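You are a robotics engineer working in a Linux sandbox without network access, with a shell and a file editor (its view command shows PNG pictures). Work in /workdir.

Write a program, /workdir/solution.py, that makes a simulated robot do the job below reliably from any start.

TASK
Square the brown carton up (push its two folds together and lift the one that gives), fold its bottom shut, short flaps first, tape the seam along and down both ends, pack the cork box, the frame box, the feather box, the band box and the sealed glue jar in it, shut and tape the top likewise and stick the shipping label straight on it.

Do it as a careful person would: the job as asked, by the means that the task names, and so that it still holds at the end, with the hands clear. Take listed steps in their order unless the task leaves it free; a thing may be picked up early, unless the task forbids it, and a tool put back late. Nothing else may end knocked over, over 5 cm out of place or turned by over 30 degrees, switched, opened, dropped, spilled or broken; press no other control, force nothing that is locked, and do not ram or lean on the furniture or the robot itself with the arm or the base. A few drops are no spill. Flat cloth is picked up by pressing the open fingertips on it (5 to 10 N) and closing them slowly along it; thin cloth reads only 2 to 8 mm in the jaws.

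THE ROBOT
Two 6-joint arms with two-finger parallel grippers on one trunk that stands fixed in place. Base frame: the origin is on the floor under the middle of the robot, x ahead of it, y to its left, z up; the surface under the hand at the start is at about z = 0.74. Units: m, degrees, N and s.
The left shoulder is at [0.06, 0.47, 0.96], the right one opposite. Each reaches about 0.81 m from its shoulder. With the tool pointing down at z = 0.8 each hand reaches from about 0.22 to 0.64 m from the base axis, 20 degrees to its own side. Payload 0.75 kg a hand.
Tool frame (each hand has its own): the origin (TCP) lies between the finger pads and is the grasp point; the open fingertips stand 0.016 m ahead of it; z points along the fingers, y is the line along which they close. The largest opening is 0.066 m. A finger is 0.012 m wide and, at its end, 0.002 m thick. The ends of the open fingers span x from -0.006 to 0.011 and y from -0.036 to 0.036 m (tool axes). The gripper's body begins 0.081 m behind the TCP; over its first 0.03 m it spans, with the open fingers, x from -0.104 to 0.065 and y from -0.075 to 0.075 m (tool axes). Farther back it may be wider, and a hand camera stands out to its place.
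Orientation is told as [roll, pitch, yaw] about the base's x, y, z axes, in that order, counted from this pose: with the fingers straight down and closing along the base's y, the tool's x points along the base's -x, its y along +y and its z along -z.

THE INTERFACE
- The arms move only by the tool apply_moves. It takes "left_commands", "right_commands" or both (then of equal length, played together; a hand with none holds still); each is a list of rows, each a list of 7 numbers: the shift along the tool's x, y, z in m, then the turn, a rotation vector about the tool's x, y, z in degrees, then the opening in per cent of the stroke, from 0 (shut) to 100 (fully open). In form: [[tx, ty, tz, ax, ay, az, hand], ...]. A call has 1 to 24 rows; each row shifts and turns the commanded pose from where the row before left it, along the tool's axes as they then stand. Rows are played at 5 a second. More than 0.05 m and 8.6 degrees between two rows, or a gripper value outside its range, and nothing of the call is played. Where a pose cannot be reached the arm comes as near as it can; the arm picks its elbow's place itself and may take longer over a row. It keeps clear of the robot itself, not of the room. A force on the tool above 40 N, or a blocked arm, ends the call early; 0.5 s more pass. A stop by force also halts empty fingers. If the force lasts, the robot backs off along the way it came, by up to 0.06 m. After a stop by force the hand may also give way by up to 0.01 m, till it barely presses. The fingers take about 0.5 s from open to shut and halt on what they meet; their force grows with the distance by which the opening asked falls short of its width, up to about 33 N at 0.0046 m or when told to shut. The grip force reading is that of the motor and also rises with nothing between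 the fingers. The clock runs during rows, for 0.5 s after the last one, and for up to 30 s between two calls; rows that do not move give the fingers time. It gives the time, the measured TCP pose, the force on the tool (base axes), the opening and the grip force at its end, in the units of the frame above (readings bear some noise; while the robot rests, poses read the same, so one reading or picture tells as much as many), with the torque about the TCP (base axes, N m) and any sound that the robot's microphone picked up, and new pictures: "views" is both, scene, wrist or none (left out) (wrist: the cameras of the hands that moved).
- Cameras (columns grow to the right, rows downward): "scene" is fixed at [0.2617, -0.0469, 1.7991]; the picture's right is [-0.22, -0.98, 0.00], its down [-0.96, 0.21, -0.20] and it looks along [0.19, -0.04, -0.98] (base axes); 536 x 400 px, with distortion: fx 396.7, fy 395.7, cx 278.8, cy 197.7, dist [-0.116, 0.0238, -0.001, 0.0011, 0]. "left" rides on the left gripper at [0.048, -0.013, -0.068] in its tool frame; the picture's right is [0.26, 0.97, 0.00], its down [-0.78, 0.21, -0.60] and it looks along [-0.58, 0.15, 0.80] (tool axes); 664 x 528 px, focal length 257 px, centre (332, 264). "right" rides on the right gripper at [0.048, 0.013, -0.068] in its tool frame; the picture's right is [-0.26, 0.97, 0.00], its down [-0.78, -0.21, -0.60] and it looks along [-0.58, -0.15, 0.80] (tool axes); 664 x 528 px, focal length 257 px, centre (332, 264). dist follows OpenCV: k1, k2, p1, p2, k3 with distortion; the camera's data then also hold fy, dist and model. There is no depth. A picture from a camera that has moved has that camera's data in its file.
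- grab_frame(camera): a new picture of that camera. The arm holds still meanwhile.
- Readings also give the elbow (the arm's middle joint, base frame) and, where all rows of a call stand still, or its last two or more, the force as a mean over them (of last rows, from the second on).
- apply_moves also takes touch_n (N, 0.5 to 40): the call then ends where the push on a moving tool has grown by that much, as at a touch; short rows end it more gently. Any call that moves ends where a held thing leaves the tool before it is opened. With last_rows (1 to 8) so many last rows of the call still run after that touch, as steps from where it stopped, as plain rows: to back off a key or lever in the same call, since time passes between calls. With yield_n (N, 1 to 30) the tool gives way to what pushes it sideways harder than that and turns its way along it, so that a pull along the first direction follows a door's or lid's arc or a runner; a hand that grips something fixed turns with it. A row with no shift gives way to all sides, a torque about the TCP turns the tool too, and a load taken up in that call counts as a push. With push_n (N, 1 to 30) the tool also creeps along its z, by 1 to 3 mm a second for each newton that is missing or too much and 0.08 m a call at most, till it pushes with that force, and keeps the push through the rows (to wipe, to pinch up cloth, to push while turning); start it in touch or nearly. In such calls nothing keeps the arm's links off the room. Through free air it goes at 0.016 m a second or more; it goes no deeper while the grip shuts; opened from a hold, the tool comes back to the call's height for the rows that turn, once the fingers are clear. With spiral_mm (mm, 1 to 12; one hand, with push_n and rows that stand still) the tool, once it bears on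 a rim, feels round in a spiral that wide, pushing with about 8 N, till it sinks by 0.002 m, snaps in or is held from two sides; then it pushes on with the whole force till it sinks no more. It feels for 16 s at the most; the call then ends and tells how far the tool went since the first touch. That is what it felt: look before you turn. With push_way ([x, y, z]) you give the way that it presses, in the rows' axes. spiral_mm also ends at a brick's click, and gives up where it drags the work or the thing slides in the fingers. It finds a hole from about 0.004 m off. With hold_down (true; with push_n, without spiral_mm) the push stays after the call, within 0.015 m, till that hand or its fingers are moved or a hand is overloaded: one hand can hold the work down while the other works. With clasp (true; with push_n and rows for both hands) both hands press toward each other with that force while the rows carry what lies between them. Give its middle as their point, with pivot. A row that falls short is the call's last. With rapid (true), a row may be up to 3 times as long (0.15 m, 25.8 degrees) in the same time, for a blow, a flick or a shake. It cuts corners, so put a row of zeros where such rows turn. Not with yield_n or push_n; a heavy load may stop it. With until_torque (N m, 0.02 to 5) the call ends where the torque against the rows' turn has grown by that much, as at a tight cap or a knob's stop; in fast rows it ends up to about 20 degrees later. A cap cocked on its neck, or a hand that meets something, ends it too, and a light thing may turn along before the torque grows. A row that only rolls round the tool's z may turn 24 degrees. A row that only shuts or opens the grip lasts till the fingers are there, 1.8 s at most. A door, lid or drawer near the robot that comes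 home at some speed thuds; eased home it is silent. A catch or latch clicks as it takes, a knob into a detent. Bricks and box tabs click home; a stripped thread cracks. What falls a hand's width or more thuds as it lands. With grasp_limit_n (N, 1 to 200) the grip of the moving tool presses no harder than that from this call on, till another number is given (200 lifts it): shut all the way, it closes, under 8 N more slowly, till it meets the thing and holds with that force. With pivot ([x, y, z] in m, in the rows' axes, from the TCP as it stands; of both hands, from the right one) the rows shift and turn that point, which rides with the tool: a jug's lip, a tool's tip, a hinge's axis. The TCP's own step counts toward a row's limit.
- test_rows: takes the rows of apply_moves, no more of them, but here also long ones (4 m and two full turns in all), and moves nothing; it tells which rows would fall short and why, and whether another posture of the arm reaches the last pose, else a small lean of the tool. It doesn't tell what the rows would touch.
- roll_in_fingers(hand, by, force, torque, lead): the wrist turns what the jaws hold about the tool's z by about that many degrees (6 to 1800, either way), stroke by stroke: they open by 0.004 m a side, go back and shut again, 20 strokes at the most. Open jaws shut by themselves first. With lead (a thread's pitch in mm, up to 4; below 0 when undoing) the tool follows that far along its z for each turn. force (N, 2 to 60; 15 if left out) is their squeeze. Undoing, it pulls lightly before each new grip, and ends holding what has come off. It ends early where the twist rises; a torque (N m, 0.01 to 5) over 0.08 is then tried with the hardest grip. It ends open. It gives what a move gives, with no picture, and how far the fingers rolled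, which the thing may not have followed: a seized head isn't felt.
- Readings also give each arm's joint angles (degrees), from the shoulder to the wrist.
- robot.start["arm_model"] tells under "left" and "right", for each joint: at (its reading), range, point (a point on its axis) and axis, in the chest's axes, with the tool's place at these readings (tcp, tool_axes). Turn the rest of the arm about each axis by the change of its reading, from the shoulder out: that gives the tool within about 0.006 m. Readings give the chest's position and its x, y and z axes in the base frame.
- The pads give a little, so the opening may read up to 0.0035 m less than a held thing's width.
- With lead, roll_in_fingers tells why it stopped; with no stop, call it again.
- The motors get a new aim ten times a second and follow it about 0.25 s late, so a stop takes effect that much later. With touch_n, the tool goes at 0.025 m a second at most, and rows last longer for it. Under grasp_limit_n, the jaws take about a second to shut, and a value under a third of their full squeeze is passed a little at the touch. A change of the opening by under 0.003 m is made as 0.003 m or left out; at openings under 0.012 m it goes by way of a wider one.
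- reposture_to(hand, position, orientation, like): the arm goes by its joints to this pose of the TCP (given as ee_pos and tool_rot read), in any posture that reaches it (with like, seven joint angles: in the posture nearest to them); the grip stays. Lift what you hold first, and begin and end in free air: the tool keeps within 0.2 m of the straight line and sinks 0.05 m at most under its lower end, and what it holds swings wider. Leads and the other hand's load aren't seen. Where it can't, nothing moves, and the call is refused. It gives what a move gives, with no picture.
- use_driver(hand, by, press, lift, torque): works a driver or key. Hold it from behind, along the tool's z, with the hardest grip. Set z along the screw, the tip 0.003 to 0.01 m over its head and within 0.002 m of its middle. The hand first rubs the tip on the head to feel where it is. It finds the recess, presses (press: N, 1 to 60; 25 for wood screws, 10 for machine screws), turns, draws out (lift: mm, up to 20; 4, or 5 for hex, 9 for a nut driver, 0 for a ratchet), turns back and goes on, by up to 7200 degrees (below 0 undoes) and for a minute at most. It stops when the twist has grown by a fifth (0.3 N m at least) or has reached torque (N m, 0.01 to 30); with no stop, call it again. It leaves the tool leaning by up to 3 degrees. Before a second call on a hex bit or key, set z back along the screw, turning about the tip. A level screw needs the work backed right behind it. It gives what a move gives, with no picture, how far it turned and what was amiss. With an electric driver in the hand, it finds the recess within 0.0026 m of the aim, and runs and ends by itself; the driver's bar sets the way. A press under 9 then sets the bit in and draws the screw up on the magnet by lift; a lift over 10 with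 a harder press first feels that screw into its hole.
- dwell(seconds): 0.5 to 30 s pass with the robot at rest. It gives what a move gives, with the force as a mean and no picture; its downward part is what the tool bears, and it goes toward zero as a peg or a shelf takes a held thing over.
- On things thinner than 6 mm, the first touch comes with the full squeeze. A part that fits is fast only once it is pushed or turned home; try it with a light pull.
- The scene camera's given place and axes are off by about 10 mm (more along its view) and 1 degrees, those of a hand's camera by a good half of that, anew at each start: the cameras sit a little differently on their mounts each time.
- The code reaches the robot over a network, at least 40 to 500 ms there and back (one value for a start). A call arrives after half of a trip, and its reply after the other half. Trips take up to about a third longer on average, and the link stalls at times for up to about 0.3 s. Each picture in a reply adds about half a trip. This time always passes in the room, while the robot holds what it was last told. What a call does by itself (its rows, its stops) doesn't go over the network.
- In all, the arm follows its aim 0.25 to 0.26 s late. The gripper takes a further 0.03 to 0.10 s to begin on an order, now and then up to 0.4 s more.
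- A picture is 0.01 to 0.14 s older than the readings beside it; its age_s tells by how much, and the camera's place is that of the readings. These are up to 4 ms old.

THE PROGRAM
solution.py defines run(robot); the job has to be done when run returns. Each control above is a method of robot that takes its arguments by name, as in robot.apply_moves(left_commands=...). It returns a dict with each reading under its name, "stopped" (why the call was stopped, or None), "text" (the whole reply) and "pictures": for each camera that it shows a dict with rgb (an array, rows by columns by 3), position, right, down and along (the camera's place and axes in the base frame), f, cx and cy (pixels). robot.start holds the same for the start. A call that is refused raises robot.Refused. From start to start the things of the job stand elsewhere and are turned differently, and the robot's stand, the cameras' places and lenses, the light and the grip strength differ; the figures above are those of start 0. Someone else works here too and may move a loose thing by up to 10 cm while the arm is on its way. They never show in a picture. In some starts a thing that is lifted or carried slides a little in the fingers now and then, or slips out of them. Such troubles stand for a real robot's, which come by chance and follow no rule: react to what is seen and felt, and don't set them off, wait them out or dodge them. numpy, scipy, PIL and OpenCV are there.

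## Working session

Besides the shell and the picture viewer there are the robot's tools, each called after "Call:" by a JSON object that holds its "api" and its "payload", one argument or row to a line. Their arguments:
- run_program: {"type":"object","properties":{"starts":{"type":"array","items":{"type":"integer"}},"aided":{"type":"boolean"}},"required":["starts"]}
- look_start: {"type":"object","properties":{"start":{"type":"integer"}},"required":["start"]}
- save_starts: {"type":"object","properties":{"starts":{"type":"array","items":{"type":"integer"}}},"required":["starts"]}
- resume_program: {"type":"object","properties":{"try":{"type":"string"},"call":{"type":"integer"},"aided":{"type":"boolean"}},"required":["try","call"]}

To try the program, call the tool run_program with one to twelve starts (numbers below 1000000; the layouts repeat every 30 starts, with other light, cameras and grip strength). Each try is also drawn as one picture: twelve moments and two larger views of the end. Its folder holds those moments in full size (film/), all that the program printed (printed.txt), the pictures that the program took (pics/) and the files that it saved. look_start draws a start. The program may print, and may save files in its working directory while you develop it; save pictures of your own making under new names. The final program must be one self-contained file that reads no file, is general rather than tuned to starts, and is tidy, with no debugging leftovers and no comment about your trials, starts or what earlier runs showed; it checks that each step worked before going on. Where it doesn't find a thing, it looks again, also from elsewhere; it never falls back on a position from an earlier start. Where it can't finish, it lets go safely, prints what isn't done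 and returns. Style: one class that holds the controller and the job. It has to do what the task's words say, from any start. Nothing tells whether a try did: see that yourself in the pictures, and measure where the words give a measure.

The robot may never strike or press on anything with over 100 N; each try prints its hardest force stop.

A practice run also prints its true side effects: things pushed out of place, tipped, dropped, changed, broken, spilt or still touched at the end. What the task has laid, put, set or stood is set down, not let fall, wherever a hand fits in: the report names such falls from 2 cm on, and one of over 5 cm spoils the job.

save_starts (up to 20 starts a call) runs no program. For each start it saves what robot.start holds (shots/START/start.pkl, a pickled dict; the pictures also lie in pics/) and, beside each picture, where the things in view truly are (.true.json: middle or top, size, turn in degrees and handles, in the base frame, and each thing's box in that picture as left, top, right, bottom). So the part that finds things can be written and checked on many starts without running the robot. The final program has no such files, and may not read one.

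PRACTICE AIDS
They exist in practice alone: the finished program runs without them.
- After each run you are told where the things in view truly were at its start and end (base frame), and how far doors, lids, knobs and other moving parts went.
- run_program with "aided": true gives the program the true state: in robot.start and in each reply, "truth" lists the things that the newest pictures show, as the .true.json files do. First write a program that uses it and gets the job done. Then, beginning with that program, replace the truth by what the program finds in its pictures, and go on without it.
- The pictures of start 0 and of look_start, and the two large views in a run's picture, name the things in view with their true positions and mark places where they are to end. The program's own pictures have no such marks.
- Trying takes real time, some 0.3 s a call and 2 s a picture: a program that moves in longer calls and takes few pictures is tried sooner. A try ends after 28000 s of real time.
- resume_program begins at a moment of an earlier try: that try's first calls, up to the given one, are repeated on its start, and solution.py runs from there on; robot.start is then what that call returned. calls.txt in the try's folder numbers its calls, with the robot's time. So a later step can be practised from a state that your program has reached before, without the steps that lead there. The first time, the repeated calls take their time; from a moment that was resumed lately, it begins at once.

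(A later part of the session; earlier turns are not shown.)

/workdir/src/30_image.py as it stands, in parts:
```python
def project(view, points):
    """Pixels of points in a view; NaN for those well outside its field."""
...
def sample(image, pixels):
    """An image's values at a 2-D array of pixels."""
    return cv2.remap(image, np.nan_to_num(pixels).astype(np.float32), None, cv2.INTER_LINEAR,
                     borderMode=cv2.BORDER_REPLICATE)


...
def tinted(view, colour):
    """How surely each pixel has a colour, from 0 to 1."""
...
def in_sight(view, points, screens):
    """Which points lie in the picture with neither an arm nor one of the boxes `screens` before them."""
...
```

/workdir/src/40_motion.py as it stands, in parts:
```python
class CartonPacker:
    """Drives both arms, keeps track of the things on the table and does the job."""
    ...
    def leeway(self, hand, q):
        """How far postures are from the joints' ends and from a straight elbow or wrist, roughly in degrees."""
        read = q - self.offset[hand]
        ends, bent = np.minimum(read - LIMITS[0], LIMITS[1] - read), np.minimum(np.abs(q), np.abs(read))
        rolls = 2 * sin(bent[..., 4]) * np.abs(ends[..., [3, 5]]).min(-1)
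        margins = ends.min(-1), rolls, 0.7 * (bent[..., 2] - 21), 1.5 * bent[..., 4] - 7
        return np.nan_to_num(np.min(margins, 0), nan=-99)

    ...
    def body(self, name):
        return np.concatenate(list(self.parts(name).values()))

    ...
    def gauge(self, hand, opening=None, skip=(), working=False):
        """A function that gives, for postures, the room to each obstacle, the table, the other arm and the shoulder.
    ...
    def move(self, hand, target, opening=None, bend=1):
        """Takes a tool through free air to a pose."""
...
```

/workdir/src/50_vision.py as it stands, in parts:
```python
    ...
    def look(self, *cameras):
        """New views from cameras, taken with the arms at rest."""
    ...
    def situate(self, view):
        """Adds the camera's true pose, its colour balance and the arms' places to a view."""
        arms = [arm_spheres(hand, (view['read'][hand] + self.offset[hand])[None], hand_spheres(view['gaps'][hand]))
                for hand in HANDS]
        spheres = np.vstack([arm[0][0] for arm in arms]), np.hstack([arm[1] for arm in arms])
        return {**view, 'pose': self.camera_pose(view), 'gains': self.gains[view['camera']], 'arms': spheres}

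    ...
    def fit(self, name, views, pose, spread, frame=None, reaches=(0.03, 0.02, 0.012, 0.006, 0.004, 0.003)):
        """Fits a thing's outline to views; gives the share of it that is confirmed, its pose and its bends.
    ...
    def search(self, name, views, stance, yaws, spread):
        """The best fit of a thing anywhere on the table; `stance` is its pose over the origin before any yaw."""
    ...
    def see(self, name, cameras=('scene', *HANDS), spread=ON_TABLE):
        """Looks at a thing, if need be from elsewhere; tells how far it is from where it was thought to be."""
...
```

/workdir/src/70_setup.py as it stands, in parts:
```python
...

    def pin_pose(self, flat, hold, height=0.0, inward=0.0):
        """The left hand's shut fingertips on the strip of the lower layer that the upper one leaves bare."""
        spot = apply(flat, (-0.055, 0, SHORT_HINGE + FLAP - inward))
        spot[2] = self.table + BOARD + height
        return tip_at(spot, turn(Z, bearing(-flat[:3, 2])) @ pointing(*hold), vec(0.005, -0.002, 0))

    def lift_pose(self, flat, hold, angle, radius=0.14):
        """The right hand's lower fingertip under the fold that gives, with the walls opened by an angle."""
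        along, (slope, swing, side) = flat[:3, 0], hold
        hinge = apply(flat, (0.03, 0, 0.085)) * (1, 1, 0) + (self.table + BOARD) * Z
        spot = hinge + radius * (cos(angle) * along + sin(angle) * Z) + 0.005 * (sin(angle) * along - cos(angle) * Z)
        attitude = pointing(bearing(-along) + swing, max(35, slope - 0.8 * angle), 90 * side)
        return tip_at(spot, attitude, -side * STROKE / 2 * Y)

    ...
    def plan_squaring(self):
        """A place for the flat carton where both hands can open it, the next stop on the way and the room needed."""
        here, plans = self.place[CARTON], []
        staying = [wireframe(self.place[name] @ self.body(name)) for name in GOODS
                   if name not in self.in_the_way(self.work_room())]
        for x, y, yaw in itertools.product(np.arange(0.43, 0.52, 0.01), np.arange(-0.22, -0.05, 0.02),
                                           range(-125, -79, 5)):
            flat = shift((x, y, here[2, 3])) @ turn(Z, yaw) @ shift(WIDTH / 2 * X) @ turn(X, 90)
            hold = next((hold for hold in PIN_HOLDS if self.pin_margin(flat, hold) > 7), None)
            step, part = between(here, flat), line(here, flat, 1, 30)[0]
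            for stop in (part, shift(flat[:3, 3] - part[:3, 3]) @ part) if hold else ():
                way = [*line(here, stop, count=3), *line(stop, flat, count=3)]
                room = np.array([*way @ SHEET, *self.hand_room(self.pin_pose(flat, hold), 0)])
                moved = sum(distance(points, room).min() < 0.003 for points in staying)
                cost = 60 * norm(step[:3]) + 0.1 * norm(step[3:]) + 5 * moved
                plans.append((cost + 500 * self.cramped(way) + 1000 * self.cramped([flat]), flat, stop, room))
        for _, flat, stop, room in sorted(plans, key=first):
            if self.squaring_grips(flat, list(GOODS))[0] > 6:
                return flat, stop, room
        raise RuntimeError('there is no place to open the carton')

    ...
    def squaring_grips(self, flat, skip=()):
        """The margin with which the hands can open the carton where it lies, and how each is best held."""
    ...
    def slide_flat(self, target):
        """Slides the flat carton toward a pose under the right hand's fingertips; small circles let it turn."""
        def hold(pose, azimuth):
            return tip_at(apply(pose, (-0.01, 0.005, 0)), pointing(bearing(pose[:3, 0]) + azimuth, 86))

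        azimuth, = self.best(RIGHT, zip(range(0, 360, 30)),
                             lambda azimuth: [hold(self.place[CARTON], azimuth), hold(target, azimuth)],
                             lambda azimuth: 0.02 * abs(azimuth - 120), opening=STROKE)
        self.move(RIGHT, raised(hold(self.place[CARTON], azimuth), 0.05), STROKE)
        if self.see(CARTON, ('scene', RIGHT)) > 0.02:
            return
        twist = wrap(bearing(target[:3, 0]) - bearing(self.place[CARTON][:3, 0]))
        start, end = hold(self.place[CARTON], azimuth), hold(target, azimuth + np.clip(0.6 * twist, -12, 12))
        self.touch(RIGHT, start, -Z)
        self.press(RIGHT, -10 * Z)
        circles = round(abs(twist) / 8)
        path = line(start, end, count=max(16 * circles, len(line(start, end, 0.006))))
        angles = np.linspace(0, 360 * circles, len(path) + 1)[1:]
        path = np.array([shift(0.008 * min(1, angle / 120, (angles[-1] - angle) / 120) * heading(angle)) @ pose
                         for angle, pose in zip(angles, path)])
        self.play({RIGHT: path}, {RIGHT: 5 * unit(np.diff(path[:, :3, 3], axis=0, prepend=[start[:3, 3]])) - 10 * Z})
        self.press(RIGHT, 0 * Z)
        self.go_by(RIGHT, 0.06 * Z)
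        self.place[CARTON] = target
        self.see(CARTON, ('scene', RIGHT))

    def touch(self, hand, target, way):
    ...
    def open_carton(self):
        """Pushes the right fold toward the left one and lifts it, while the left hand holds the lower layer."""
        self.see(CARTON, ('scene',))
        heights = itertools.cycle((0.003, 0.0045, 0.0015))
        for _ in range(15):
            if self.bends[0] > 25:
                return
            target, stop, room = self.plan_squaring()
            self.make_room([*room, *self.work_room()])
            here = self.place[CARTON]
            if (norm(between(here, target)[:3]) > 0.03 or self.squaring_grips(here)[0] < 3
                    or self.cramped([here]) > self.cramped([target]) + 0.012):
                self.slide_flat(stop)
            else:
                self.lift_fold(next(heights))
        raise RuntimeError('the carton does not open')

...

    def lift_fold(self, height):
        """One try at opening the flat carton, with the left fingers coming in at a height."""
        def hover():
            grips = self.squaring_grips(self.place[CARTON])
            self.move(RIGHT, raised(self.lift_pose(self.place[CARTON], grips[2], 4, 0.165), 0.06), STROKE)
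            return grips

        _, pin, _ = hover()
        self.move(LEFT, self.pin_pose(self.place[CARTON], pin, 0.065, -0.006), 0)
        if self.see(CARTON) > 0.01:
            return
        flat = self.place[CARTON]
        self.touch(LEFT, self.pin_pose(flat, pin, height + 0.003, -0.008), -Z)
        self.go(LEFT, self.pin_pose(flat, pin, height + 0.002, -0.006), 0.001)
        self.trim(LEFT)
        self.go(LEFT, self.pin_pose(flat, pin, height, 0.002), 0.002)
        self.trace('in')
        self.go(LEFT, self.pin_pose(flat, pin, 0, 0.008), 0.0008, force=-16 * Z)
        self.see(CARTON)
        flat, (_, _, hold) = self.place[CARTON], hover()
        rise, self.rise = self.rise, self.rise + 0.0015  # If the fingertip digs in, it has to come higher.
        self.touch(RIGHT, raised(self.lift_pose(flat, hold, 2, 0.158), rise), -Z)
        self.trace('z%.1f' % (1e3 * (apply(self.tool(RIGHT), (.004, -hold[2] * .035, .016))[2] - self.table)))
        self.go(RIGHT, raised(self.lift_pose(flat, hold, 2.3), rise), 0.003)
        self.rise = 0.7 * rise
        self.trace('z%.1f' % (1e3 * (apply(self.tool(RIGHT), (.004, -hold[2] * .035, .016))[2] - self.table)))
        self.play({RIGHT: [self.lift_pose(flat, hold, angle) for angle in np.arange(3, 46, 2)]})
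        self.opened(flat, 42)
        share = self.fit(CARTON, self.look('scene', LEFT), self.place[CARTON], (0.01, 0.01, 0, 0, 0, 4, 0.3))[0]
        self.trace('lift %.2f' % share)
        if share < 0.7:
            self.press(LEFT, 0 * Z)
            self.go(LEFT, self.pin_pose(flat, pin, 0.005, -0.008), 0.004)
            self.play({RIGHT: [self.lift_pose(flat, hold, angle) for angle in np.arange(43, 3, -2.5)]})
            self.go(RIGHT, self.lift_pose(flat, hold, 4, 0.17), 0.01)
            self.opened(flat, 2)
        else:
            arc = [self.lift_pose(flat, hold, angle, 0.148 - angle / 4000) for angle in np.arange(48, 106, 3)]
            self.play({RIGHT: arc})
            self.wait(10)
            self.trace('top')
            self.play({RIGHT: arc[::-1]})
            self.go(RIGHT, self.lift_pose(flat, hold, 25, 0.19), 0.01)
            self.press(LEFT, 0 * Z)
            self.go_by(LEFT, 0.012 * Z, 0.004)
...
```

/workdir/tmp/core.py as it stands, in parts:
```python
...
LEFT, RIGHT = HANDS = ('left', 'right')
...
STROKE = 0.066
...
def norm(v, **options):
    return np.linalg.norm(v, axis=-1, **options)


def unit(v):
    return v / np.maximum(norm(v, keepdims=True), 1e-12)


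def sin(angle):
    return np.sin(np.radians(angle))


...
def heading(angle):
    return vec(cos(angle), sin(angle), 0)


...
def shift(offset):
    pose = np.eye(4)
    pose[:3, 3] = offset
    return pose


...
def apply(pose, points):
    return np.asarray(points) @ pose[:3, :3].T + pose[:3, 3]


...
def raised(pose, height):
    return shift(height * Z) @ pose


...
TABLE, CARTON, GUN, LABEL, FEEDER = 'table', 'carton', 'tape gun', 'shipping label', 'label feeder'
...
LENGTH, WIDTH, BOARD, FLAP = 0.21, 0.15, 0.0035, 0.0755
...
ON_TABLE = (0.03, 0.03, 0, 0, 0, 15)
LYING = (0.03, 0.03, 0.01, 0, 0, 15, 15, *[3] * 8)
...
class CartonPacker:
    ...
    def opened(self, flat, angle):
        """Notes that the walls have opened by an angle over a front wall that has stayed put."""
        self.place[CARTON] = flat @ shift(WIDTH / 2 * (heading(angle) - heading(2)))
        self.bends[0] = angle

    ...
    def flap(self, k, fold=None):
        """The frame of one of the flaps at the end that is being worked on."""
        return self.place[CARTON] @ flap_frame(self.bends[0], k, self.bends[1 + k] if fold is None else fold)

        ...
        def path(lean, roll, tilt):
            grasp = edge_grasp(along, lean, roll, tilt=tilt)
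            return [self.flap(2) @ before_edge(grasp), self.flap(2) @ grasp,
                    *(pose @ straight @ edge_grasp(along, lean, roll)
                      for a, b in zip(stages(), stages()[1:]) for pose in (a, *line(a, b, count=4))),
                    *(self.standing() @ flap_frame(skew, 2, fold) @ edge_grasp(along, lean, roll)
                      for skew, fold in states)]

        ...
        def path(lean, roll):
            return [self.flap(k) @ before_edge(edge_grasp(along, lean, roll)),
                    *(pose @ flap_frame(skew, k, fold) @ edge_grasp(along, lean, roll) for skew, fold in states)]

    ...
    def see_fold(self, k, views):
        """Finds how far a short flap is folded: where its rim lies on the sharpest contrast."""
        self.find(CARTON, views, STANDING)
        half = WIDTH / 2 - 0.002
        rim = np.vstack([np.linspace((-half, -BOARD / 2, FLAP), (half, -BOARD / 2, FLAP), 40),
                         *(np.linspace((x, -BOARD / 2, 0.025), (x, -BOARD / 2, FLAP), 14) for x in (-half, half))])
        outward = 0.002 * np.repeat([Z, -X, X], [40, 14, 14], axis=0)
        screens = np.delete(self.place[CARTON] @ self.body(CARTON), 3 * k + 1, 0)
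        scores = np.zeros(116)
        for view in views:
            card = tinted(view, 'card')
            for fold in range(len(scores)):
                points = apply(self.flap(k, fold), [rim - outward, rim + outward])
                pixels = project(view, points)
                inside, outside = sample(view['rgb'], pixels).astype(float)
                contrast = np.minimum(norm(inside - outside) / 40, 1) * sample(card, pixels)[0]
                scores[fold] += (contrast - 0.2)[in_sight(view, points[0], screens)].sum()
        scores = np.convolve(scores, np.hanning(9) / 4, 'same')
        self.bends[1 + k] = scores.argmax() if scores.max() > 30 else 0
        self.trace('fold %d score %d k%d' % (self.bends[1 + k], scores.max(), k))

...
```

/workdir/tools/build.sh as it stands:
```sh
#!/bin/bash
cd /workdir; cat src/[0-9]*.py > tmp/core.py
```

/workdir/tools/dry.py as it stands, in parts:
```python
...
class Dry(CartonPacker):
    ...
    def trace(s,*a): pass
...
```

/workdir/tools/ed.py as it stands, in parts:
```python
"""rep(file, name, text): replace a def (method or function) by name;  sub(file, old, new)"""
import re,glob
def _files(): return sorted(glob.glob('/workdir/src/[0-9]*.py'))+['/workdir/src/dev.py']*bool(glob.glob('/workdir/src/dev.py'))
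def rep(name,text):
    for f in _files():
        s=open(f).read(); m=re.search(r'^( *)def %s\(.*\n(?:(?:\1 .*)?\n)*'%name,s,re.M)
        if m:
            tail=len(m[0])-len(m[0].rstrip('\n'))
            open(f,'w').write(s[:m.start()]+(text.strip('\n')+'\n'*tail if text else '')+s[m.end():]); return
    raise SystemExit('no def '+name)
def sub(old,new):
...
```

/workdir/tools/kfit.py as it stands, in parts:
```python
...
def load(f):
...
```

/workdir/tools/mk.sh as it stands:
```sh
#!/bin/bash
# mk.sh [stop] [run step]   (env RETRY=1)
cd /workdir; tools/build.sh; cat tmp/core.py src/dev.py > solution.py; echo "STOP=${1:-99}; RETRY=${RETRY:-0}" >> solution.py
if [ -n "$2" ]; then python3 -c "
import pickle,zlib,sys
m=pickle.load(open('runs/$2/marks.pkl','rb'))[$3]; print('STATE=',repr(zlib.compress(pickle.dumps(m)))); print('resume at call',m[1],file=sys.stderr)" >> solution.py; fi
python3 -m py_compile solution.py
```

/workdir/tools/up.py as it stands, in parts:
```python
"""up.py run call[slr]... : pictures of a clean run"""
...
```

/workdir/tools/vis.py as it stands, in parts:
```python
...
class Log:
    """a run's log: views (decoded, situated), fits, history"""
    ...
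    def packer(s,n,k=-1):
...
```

```bash
cd /workdir && cat > tmp/cs.py <<'E'
import sys; sys.path.insert(0,'/workdir/tools')
from vis import *
def cases(kind,lo=100):
    for p in sorted(glob.glob('/workdir/tmp/cases/*.pkl')):
        if int(os.path.basename(p)[:3])<lo: continue
        for run,l,f,V,reply in pickle.load(open(p,'rb')):
            if l.split()[1]!=kind: continue
            P=CartonPacker.__new__(CartonPacker); P.__dict__.update(pickle.loads(f[6])); P.reply=reply; P.trace=lambda *a:None
            V=[P.situate({**v,'rgb':cv2.imdecode(v['rgb'],1)}) for v in V]
            yield run,l,f,V,P
E
cat > tmp/t1.py <<'E'
from cs import *
for run,l,f,V,P in cases('lift',110):
    a=P.fit(CARTON,V,P.place[CARTON],(0.01,0.01,0,0,0,4,0.3))[0]
    b=P.fit(CARTON,V,P.place[CARTON],(0.01,0.01,0.004,0,0,4,3))[0]
    flat=P.place[CARTON]@shift(WIDTH/2*(heading(2)-heading(42))); P.opened(flat,2)
    c=P.fit(CARTON,V,flat,ON_TABLE)[0]
    print(run[:3]+':'+run[9:],'%.2f %.2f flat %.2f'%(a,b,c),end=' | ')
E
cat > tmp/t2.py <<'E'
from cs import *
def scores(P,k,views,mode):
    half = WIDTH / 2 - 0.002
    rim = np.vstack([np.linspace((-half, -BOARD / 2, FLAP), (half, -BOARD / 2, FLAP), 40),
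                     *(np.linspace((x, -BOARD / 2, 0.025), (x, -BOARD / 2, FLAP), 14) for x in (-half, half))])
    outward = 0.002 * np.repeat([Z, -X, X], [40, 14, 14], axis=0)
    way=0.001*np.repeat([X,Z,Z],[40,14,14],axis=0)
    screens = np.delete(P.place[CARTON] @ P.body(CARTON), 3 * k + 1, 0)
    S = np.zeros(116)
    for view in views:
        card = tinted(view, 'card')
        for fold in range(len(S)):
            F=P.flap(k,fold)
            points = apply(F, [rim - outward, rim + outward])
            pixels = project(view, points)
            if mode>=2:
                mid=pixels.mean(0); t=unit(project(view,apply(F,rim+way))-project(view,apply(F,rim))); nrm=t[:,::-1]*(1,-1)
                d=((pixels[1]-mid)*nrm).sum(1); d=np.sign(d)*np.maximum(np.abs(d),1.3)
                pixels=np.array([mid-nrm*d[:,None],mid+nrm*d[:,None]])
            inside, outside = sample(view['rgb'], pixels).astype(float)
            contrast = np.minimum(norm(inside - outside) / (40 if mode in (0,2) else 0.2*norm(inside)+8), 1) * sample(card, pixels)[0]
            S[fold] += (contrast - 0.2)[in_sight(view, points[0], screens)].sum()
    return np.convolve(S, np.hanning(9) / 4, 'same')
R=[]
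for run,l,f,V,P in cases('fold'):
    m=re.search(r' k([13]) ',l)
    if not m: continue
    k=int(m[1]); _,P.place[CARTON],P.bends=f[5]
    top='nz90' in l or 'nz8' in l; key={(1,0):'rb',(3,0):'lb',(1,1):'lt',(3,1):'rt'}[k,top]
    t=re.search(r' %s(-?\d+)'%key,l)
    if not t: continue
    r=[]
    for mode in range(4):
        S=scores(P,k,V,mode); a=S.argmax(); r+=[a-int(t[1]),S.max(),S[np.abs(np.arange(116)-a)>8].max()]
    R.append(r)
    if run=='118_start107' and len([1 for x in R if x[1]<31])<7 or max(abs(x) for x in r[::3])>4: print(run,l.split()[0],t[1],np.int32(r))
R=np.array(R); print(len(R)); print(np.percentile(R,[0,5,50,95,100],axis=0).round())
E
cd tmp; (OMP_NUM_THREADS=1 python3 t1.py > t1.out 2>&1 &) ; OMP_NUM_THREADS=1 timeout 560 python3 t2.py 2>&1 | tail -45; cat t1.out
```

```text
110_start28 233 84 [ 8 23 21  8 24 21  8 26 24  8 26 24]
111_start31 276 89 [-3 57 51 -3 60 56 -5 61 51 -5 65 56]
118_start107 166 87 [ 4 31  0  5 32  3  4 31  0  5 32  2]
118_start107 189 85 [ 1 29 12  0 30 13  1 33 16  1 34 18]
234
[[ -4.  14.  -7.  -4.  16.  -6.  -5.  22.  -7.  -5.  22.  -5.]
 [ -2.  17.  -2.  -2.  20.  -1.  -2.  24.  -1.  -2.  25.   1.]
 [  1.  66.  23.   1.  67.  26.   1.  68.  26.   1.  69.  30.]
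 [  2. 101.  49.   2. 104.  54.   2. 103.  52.   2. 104.  57.]
 [  8. 110.  57.   8. 114.  66.   8. 111.  60.   8. 114.  67.]]
110:27 0.88 0.86 flat 0.44 | 110:28 0.78 0.76 flat 0.37 | 110:29 0.80 0.82 flat 0.43 | 110:30 0.81 0.85 flat 0.62 | 110:32 0.88 0.89 flat 0.56 | 110:33 0.91 0.91 flat 0.31 | 110:34 0.85 0.88 flat 0.25 | 110:35 0.84 0.83 flat 0.52 | 110:36 0.79 0.80 flat 0.45 | 110:37 0.77 0.78 flat 0.32 | 111:31 0.80 0.82 flat 0.33 | 111:38 0.86 0.86 flat 0.37 | 111:39 0.71 0.83 flat 0.33 | 111:40 0.83 0.83 flat 0.34 | 111:41 0.81 0.83 flat 0.32 | 111:42 0.88 0.88 flat 0.32 | 111:46 0.86 0.84 flat 0.59 | 111:53 0.83 0.83 flat 0.33 | 111:54 0.81 0.82 flat 0.31 | 111:62 0.81 0.80 flat 0.43 | 112:43 0.80 0.82 flat 0.33 | 112:44 0.74 0.77 flat 0.36 | 112:45 0.83 0.85 flat 0.30 | 112:47 0.78 0.83 flat 0.36 | 112:48 0.86 0.85 flat 0.34 | 112:49 0.72 0.77 flat 0.32 | 112:50 0.80 0.78 flat 0.48 | 112:51 0.79 0.79 flat 0.50 | 112:71 0.80 0.78 flat 0.55 | 112:72 0.84 0.82 flat 0.31 | 118:106 0.79 0.80 flat 0.30 | 118:107 0.69 0.74 flat 0.24 | 118:213 0.62 0.64 flat 0.27 | 118:213 0.50 0.40 flat 0.30 | 118:213 0.23 0.26 flat 0.32 | 118:213 0.69 0.62 flat 0.32 | 118:213 0.65 0.73 flat 0.32 | 118:219 0.78 0.80 flat 0.27 | 118:224 0.73 0.86 flat 0.38 | 118:238 0.89 0.88 flat 0.44 | 118:248 0.83 0.84 flat 0.49 | 118:272 0.87 0.89 flat 0.39 | 
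```

```bash
cd /workdir && cat > tmp/e.py <<'E'
import sys; sys.path.insert(0,'/workdir/tools')
from ed import *
sub("""np.minimum(norm(inside - outside) / 40, 1) * sample""","""np.minimum(norm(inside - outside) / (0.2 * norm(inside) + 8), 1) * sample""")
sub("if scores.max() > 30 else 0","if scores.max() > 8 else 0")
sub("""    def pin_pose(self, flat""","""    def flat_pose(self):
        \"\"\"The carton's pose when it is pressed flat on the wall that it lies on.\"\"\"
        return self.place[CARTON] @ shift(WIDTH / 2 * (heading(2) - heading(self.bends[0])))

    def see_flat(self, *cameras):
        \"\"\"Looks at the flat carton, which stays a little open once its fold has been lifted.\"\"\"
        return self.see(CARTON, ('scene', *cameras), LYING if self.bends[0] > 4 else ON_TABLE)

    def pin_pose(self, flat""")
sub("here, plans = self.place[CARTON], []","here, plans = self.flat_pose(), []")
sub("lambda azimuth: [hold(self.place[CARTON], azimuth), hold(target, azimuth)]","lambda azimuth: [hold(self.flat_pose(), azimuth), hold(target, azimuth)]")
sub("""        self.move(RIGHT, raised(hold(self.place[CARTON], azimuth), 0.05), STROKE)
        if self.see(CARTON, ('scene', RIGHT)) > 0.02:
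""","""        self.move(RIGHT, raised(hold(self.flat_pose(), azimuth), 0.045 + WIDTH * sin(self.bends[0])), STROKE)
        if self.see_flat(RIGHT) > 0.02:
""")
sub("start, end = hold(self.place[CARTON], azimuth), hold(target","start, end = hold(self.flat_pose(), azimuth), hold(target")
sub("""        self.place[CARTON] = target
        self.see(CARTON, ('scene', RIGHT))
""","""        self.opened(target, self.bends[0] / 2 + 1)
        self.see_flat(RIGHT)
""")
sub("""        self.see(CARTON, ('scene',))
        heights""","""        self.see_flat()
        heights""")
sub("""            here = self.place[CARTON]
            if (norm""","""            here = self.flat_pose()
            if (norm""")
sub("""            grips = self.squaring_grips(self.place[CARTON])
            self.move(RIGHT, raised(self.lift_pose(self.place[CARTON], grips[2], 4, 0.165), 0.06), STROKE)
""","""            grips = self.squaring_grips(self.flat_pose())
            self.move(RIGHT, raised(self.lift_pose(self.flat_pose(), grips[2], 4, 0.165), 0.06), STROKE)
""")
sub("""        self.move(LEFT, self.pin_pose(self.place[CARTON], pin, 0.065, -0.006), 0)
        if self.see(CARTON) > 0.01:
            return
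        flat = self.place[CARTON]
""","""        self.move(LEFT, self.pin_pose(self.flat_pose(), pin, 0.065, -0.006), 0)
        if self.see_flat(*HANDS) > 0.01:
            return
        flat = self.flat_pose()
""")
sub("""        self.see(CARTON)
        flat, (_, _, hold) = self.place[CARTON], hover()
""","""        self.see_flat(*HANDS)
        flat, (_, _, hold) = self.flat_pose(), hover()
""")
sub("""        self.opened(flat, 42)
        share = self.fit(CARTON, self.look('scene', LEFT), self.place[CARTON], (0.01, 0.01, 0, 0, 0, 4, 0.3))[0]
        self.trace('lift %.2f' % share)
        if share < 0.7:
""","""        if not self.is_opening(flat):
""")
sub("""            self.opened(flat, 2)
        else:""","""            self.opened(flat, 8)
        else:""")
sub("""    def lift_fold(self, height):""","""    def is_opening(self, flat):
        \"\"\"Whether the walls have followed the lifting finger.\"\"\"
        views, shares = self.look('scene', LEFT), []
        for angle in (2, 42):
            self.opened(flat, angle)
            shares.append(self.fit(CARTON, views, self.place[CARTON], (0.01, 0.01, 0.004, 0, 0, 4, 3))[0])
        self.trace('lift %.2f %.2f' % (shares[1], shares[0]))
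        return shares[1] > max(0.5, shares[0] + 0.1)

    def lift_fold(self, height):""")
E
python3 tmp/e.py; sed -n '/def flat_pose/,/def pin_pose/p' src/70_setup.py
```

```text
    def flat_pose(self):
        """The carton's pose when it is pressed flat on the wall that it lies on."""
        return self.place[CARTON] @ shift(WIDTH / 2 * (heading(2) - heading(self.bends[0])))

    def see_flat(self, *cameras):
        """Looks at the flat carton, which stays a little open once its fold has been lifted."""
        return self.see(CARTON, ('scene', *cameras), LYING if self.bends[0] > 4 else ON_TABLE)

    def pin_pose(self, flat, hold, height=0.0, inward=0.0):
```

```bash
cd /workdir && grep -h "NOTE" runs/11[0128]_*/printed.txt | grep -v "force on the tool" | cut -c1-230 | sed -E 's/[0-9]+/N/g' | sort | uniq -c | sort -rn | head -12; cat > tmp/t1.py <<'E'
import sys; sys.path.insert(0,'/workdir/tools')
from vis import *
for run,n0,n1 in (('118_start238',333,350),('112_start71',309,328)):
    L=Log(run)
    for h in L.H:
        if n0<=h[0]<=n1 and ('take_flap' in h[3]):
            t=[l for l in h[1]['text'].split('\n') if 'reach' in l]
            P,f=L.packer(h[0]); q=h[2]['right']; r=P.gauge(RIGHT,.045,[CARTON])(q[None])[0]
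            print(h[0],h[3][-4:-1],q.round(),P.leeway(RIGHT,q).round(),(r[-3:]*1e3).round(),t[0][:330] if t else '')
E
python3 tmp/t1.py
```

```text
    123   NOTE N stopped in row N (left hand): the held thing left the tool; the commanded pose is now the measured one
     85   NOTE N stopped in row N (right hand): the held thing left the tool; the commanded pose is now the measured one
     40   NOTE N heard: snap
     18   NOTE N heard: snap, rip, snap
      9   NOTE N heard: snap, rip, snap, rip, snap
      7   NOTE N heard: snap, rip, rip
      2   NOTE N right hand out of reach, approached as far as the arm can: row N (row N: the arm would meet the robot's body; short by N.N m and N.N degrees)
      1   NOTE N left hand out of reach, approached as far as the arm can: row N (row N: the arm would meet the robot's body; short by N.N m and N.N degrees)
      1   NOTE N heard: thud stopped in row N (right hand): the held thing left the tool; the commanded pose is now the measured one
      1   NOTE N heard: snap, rip, snap, rip, snap, rip, snap
      1   NOTE N heard: snap, rip, snap, rip, rip
333 ['look', 'play', 'send'] [ 92.  20. 132. -97.  68.  61.] 46.0 [110. 455.  25.] 
334 ['go', 'play', 'send'] [  85.   29.  129. -109.   75.   68.] 41.0 [ 89. 446.   3.] 
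335 ['trim', 'play', 'send'] [  85.   29.  129. -109.   75.   68.] 41.0 [ 89. 446.   3.] right hand out of reach, approached as far as the arm can: row 1 (row 1: the arm would meet the robot's body; short by 0.004 m and 1.0 degrees)
345 ['travel', 'play', 'send'] [ 90.  18. 122. -75.  64.  39.] 52.0 [128. 422.  48.] 
346 ['travel', 'play', 'send'] [ 90.  18. 122. -75.  64.  39.] 52.0 [128. 422.  48.] 
347 ['look', 'play', 'send'] [ 90.  18. 122. -75.  64.  39.] 52.0 [128. 422.  48.] 
348 ['go', 'play', 'send'] [ 86.  27. 121. -92.  71.  53.] 43.0 [106. 417.  21.] 
349 ['trim', 'play', 'send'] [ 86.  27. 121. -92.  71.  53.] 43.0 [106. 417.  21.] 
350 ['grip', 'play', 'send'] [ 86.  27. 121. -92.  71.  53.] 43.0 [106. 417.  21.] 
309 ['travel', 'play', 'send'] [  89.   15.  142. -109.   65.   68.] 36.0 [110. 202.  25.] 
310 ['look', 'play', 'send'] [  89.   15.  142. -109.   65.   68.] 36.0 [110. 496.  25.] 
311 ['go', 'play', 'send'] [  82.   26.  138. -122.   75.   76.] 40.0 [ 86. 484.   1.] right hand out of reach, approached as far as the arm can: row 4 (row 4: the arm would meet the robot's body; short by 0.006 m and 1.0 degrees)
321 ['travel', 'play', 'send'] [ 84.   9. 130. -71.  49.  25.] 48.0 [124. 460.  52.] 
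322 ['travel', 'play', 'send'] [ 84.   9. 130. -71.  49.  25.] 48.0 [124. 460.  52.] 
323 ['look', 'play', 'send'] [ 84.   9. 130. -71.  49.  25.] 48.0 [124. 460.  52.] 
324 ['go', 'play', 'send'] [ 83.  19. 130. -99.  62.  54.] 48.0 [114. 451.  30.] 
325 ['trim', 'play', 'send'] [ 83.  19. 130. -99.  62.  54.] 48.0 [114. 451.  30.] 
326 ['grip', 'play', 'send'] [ 83.  19. 130. -99.  62.  54.] 48.0 [114. 451.  30.] 
```

```bash
cd /workdir
RETRY=1 tools/mk.sh; rm -rf runs/113_start10[0-589]/pics
```

```text
(no output)
```

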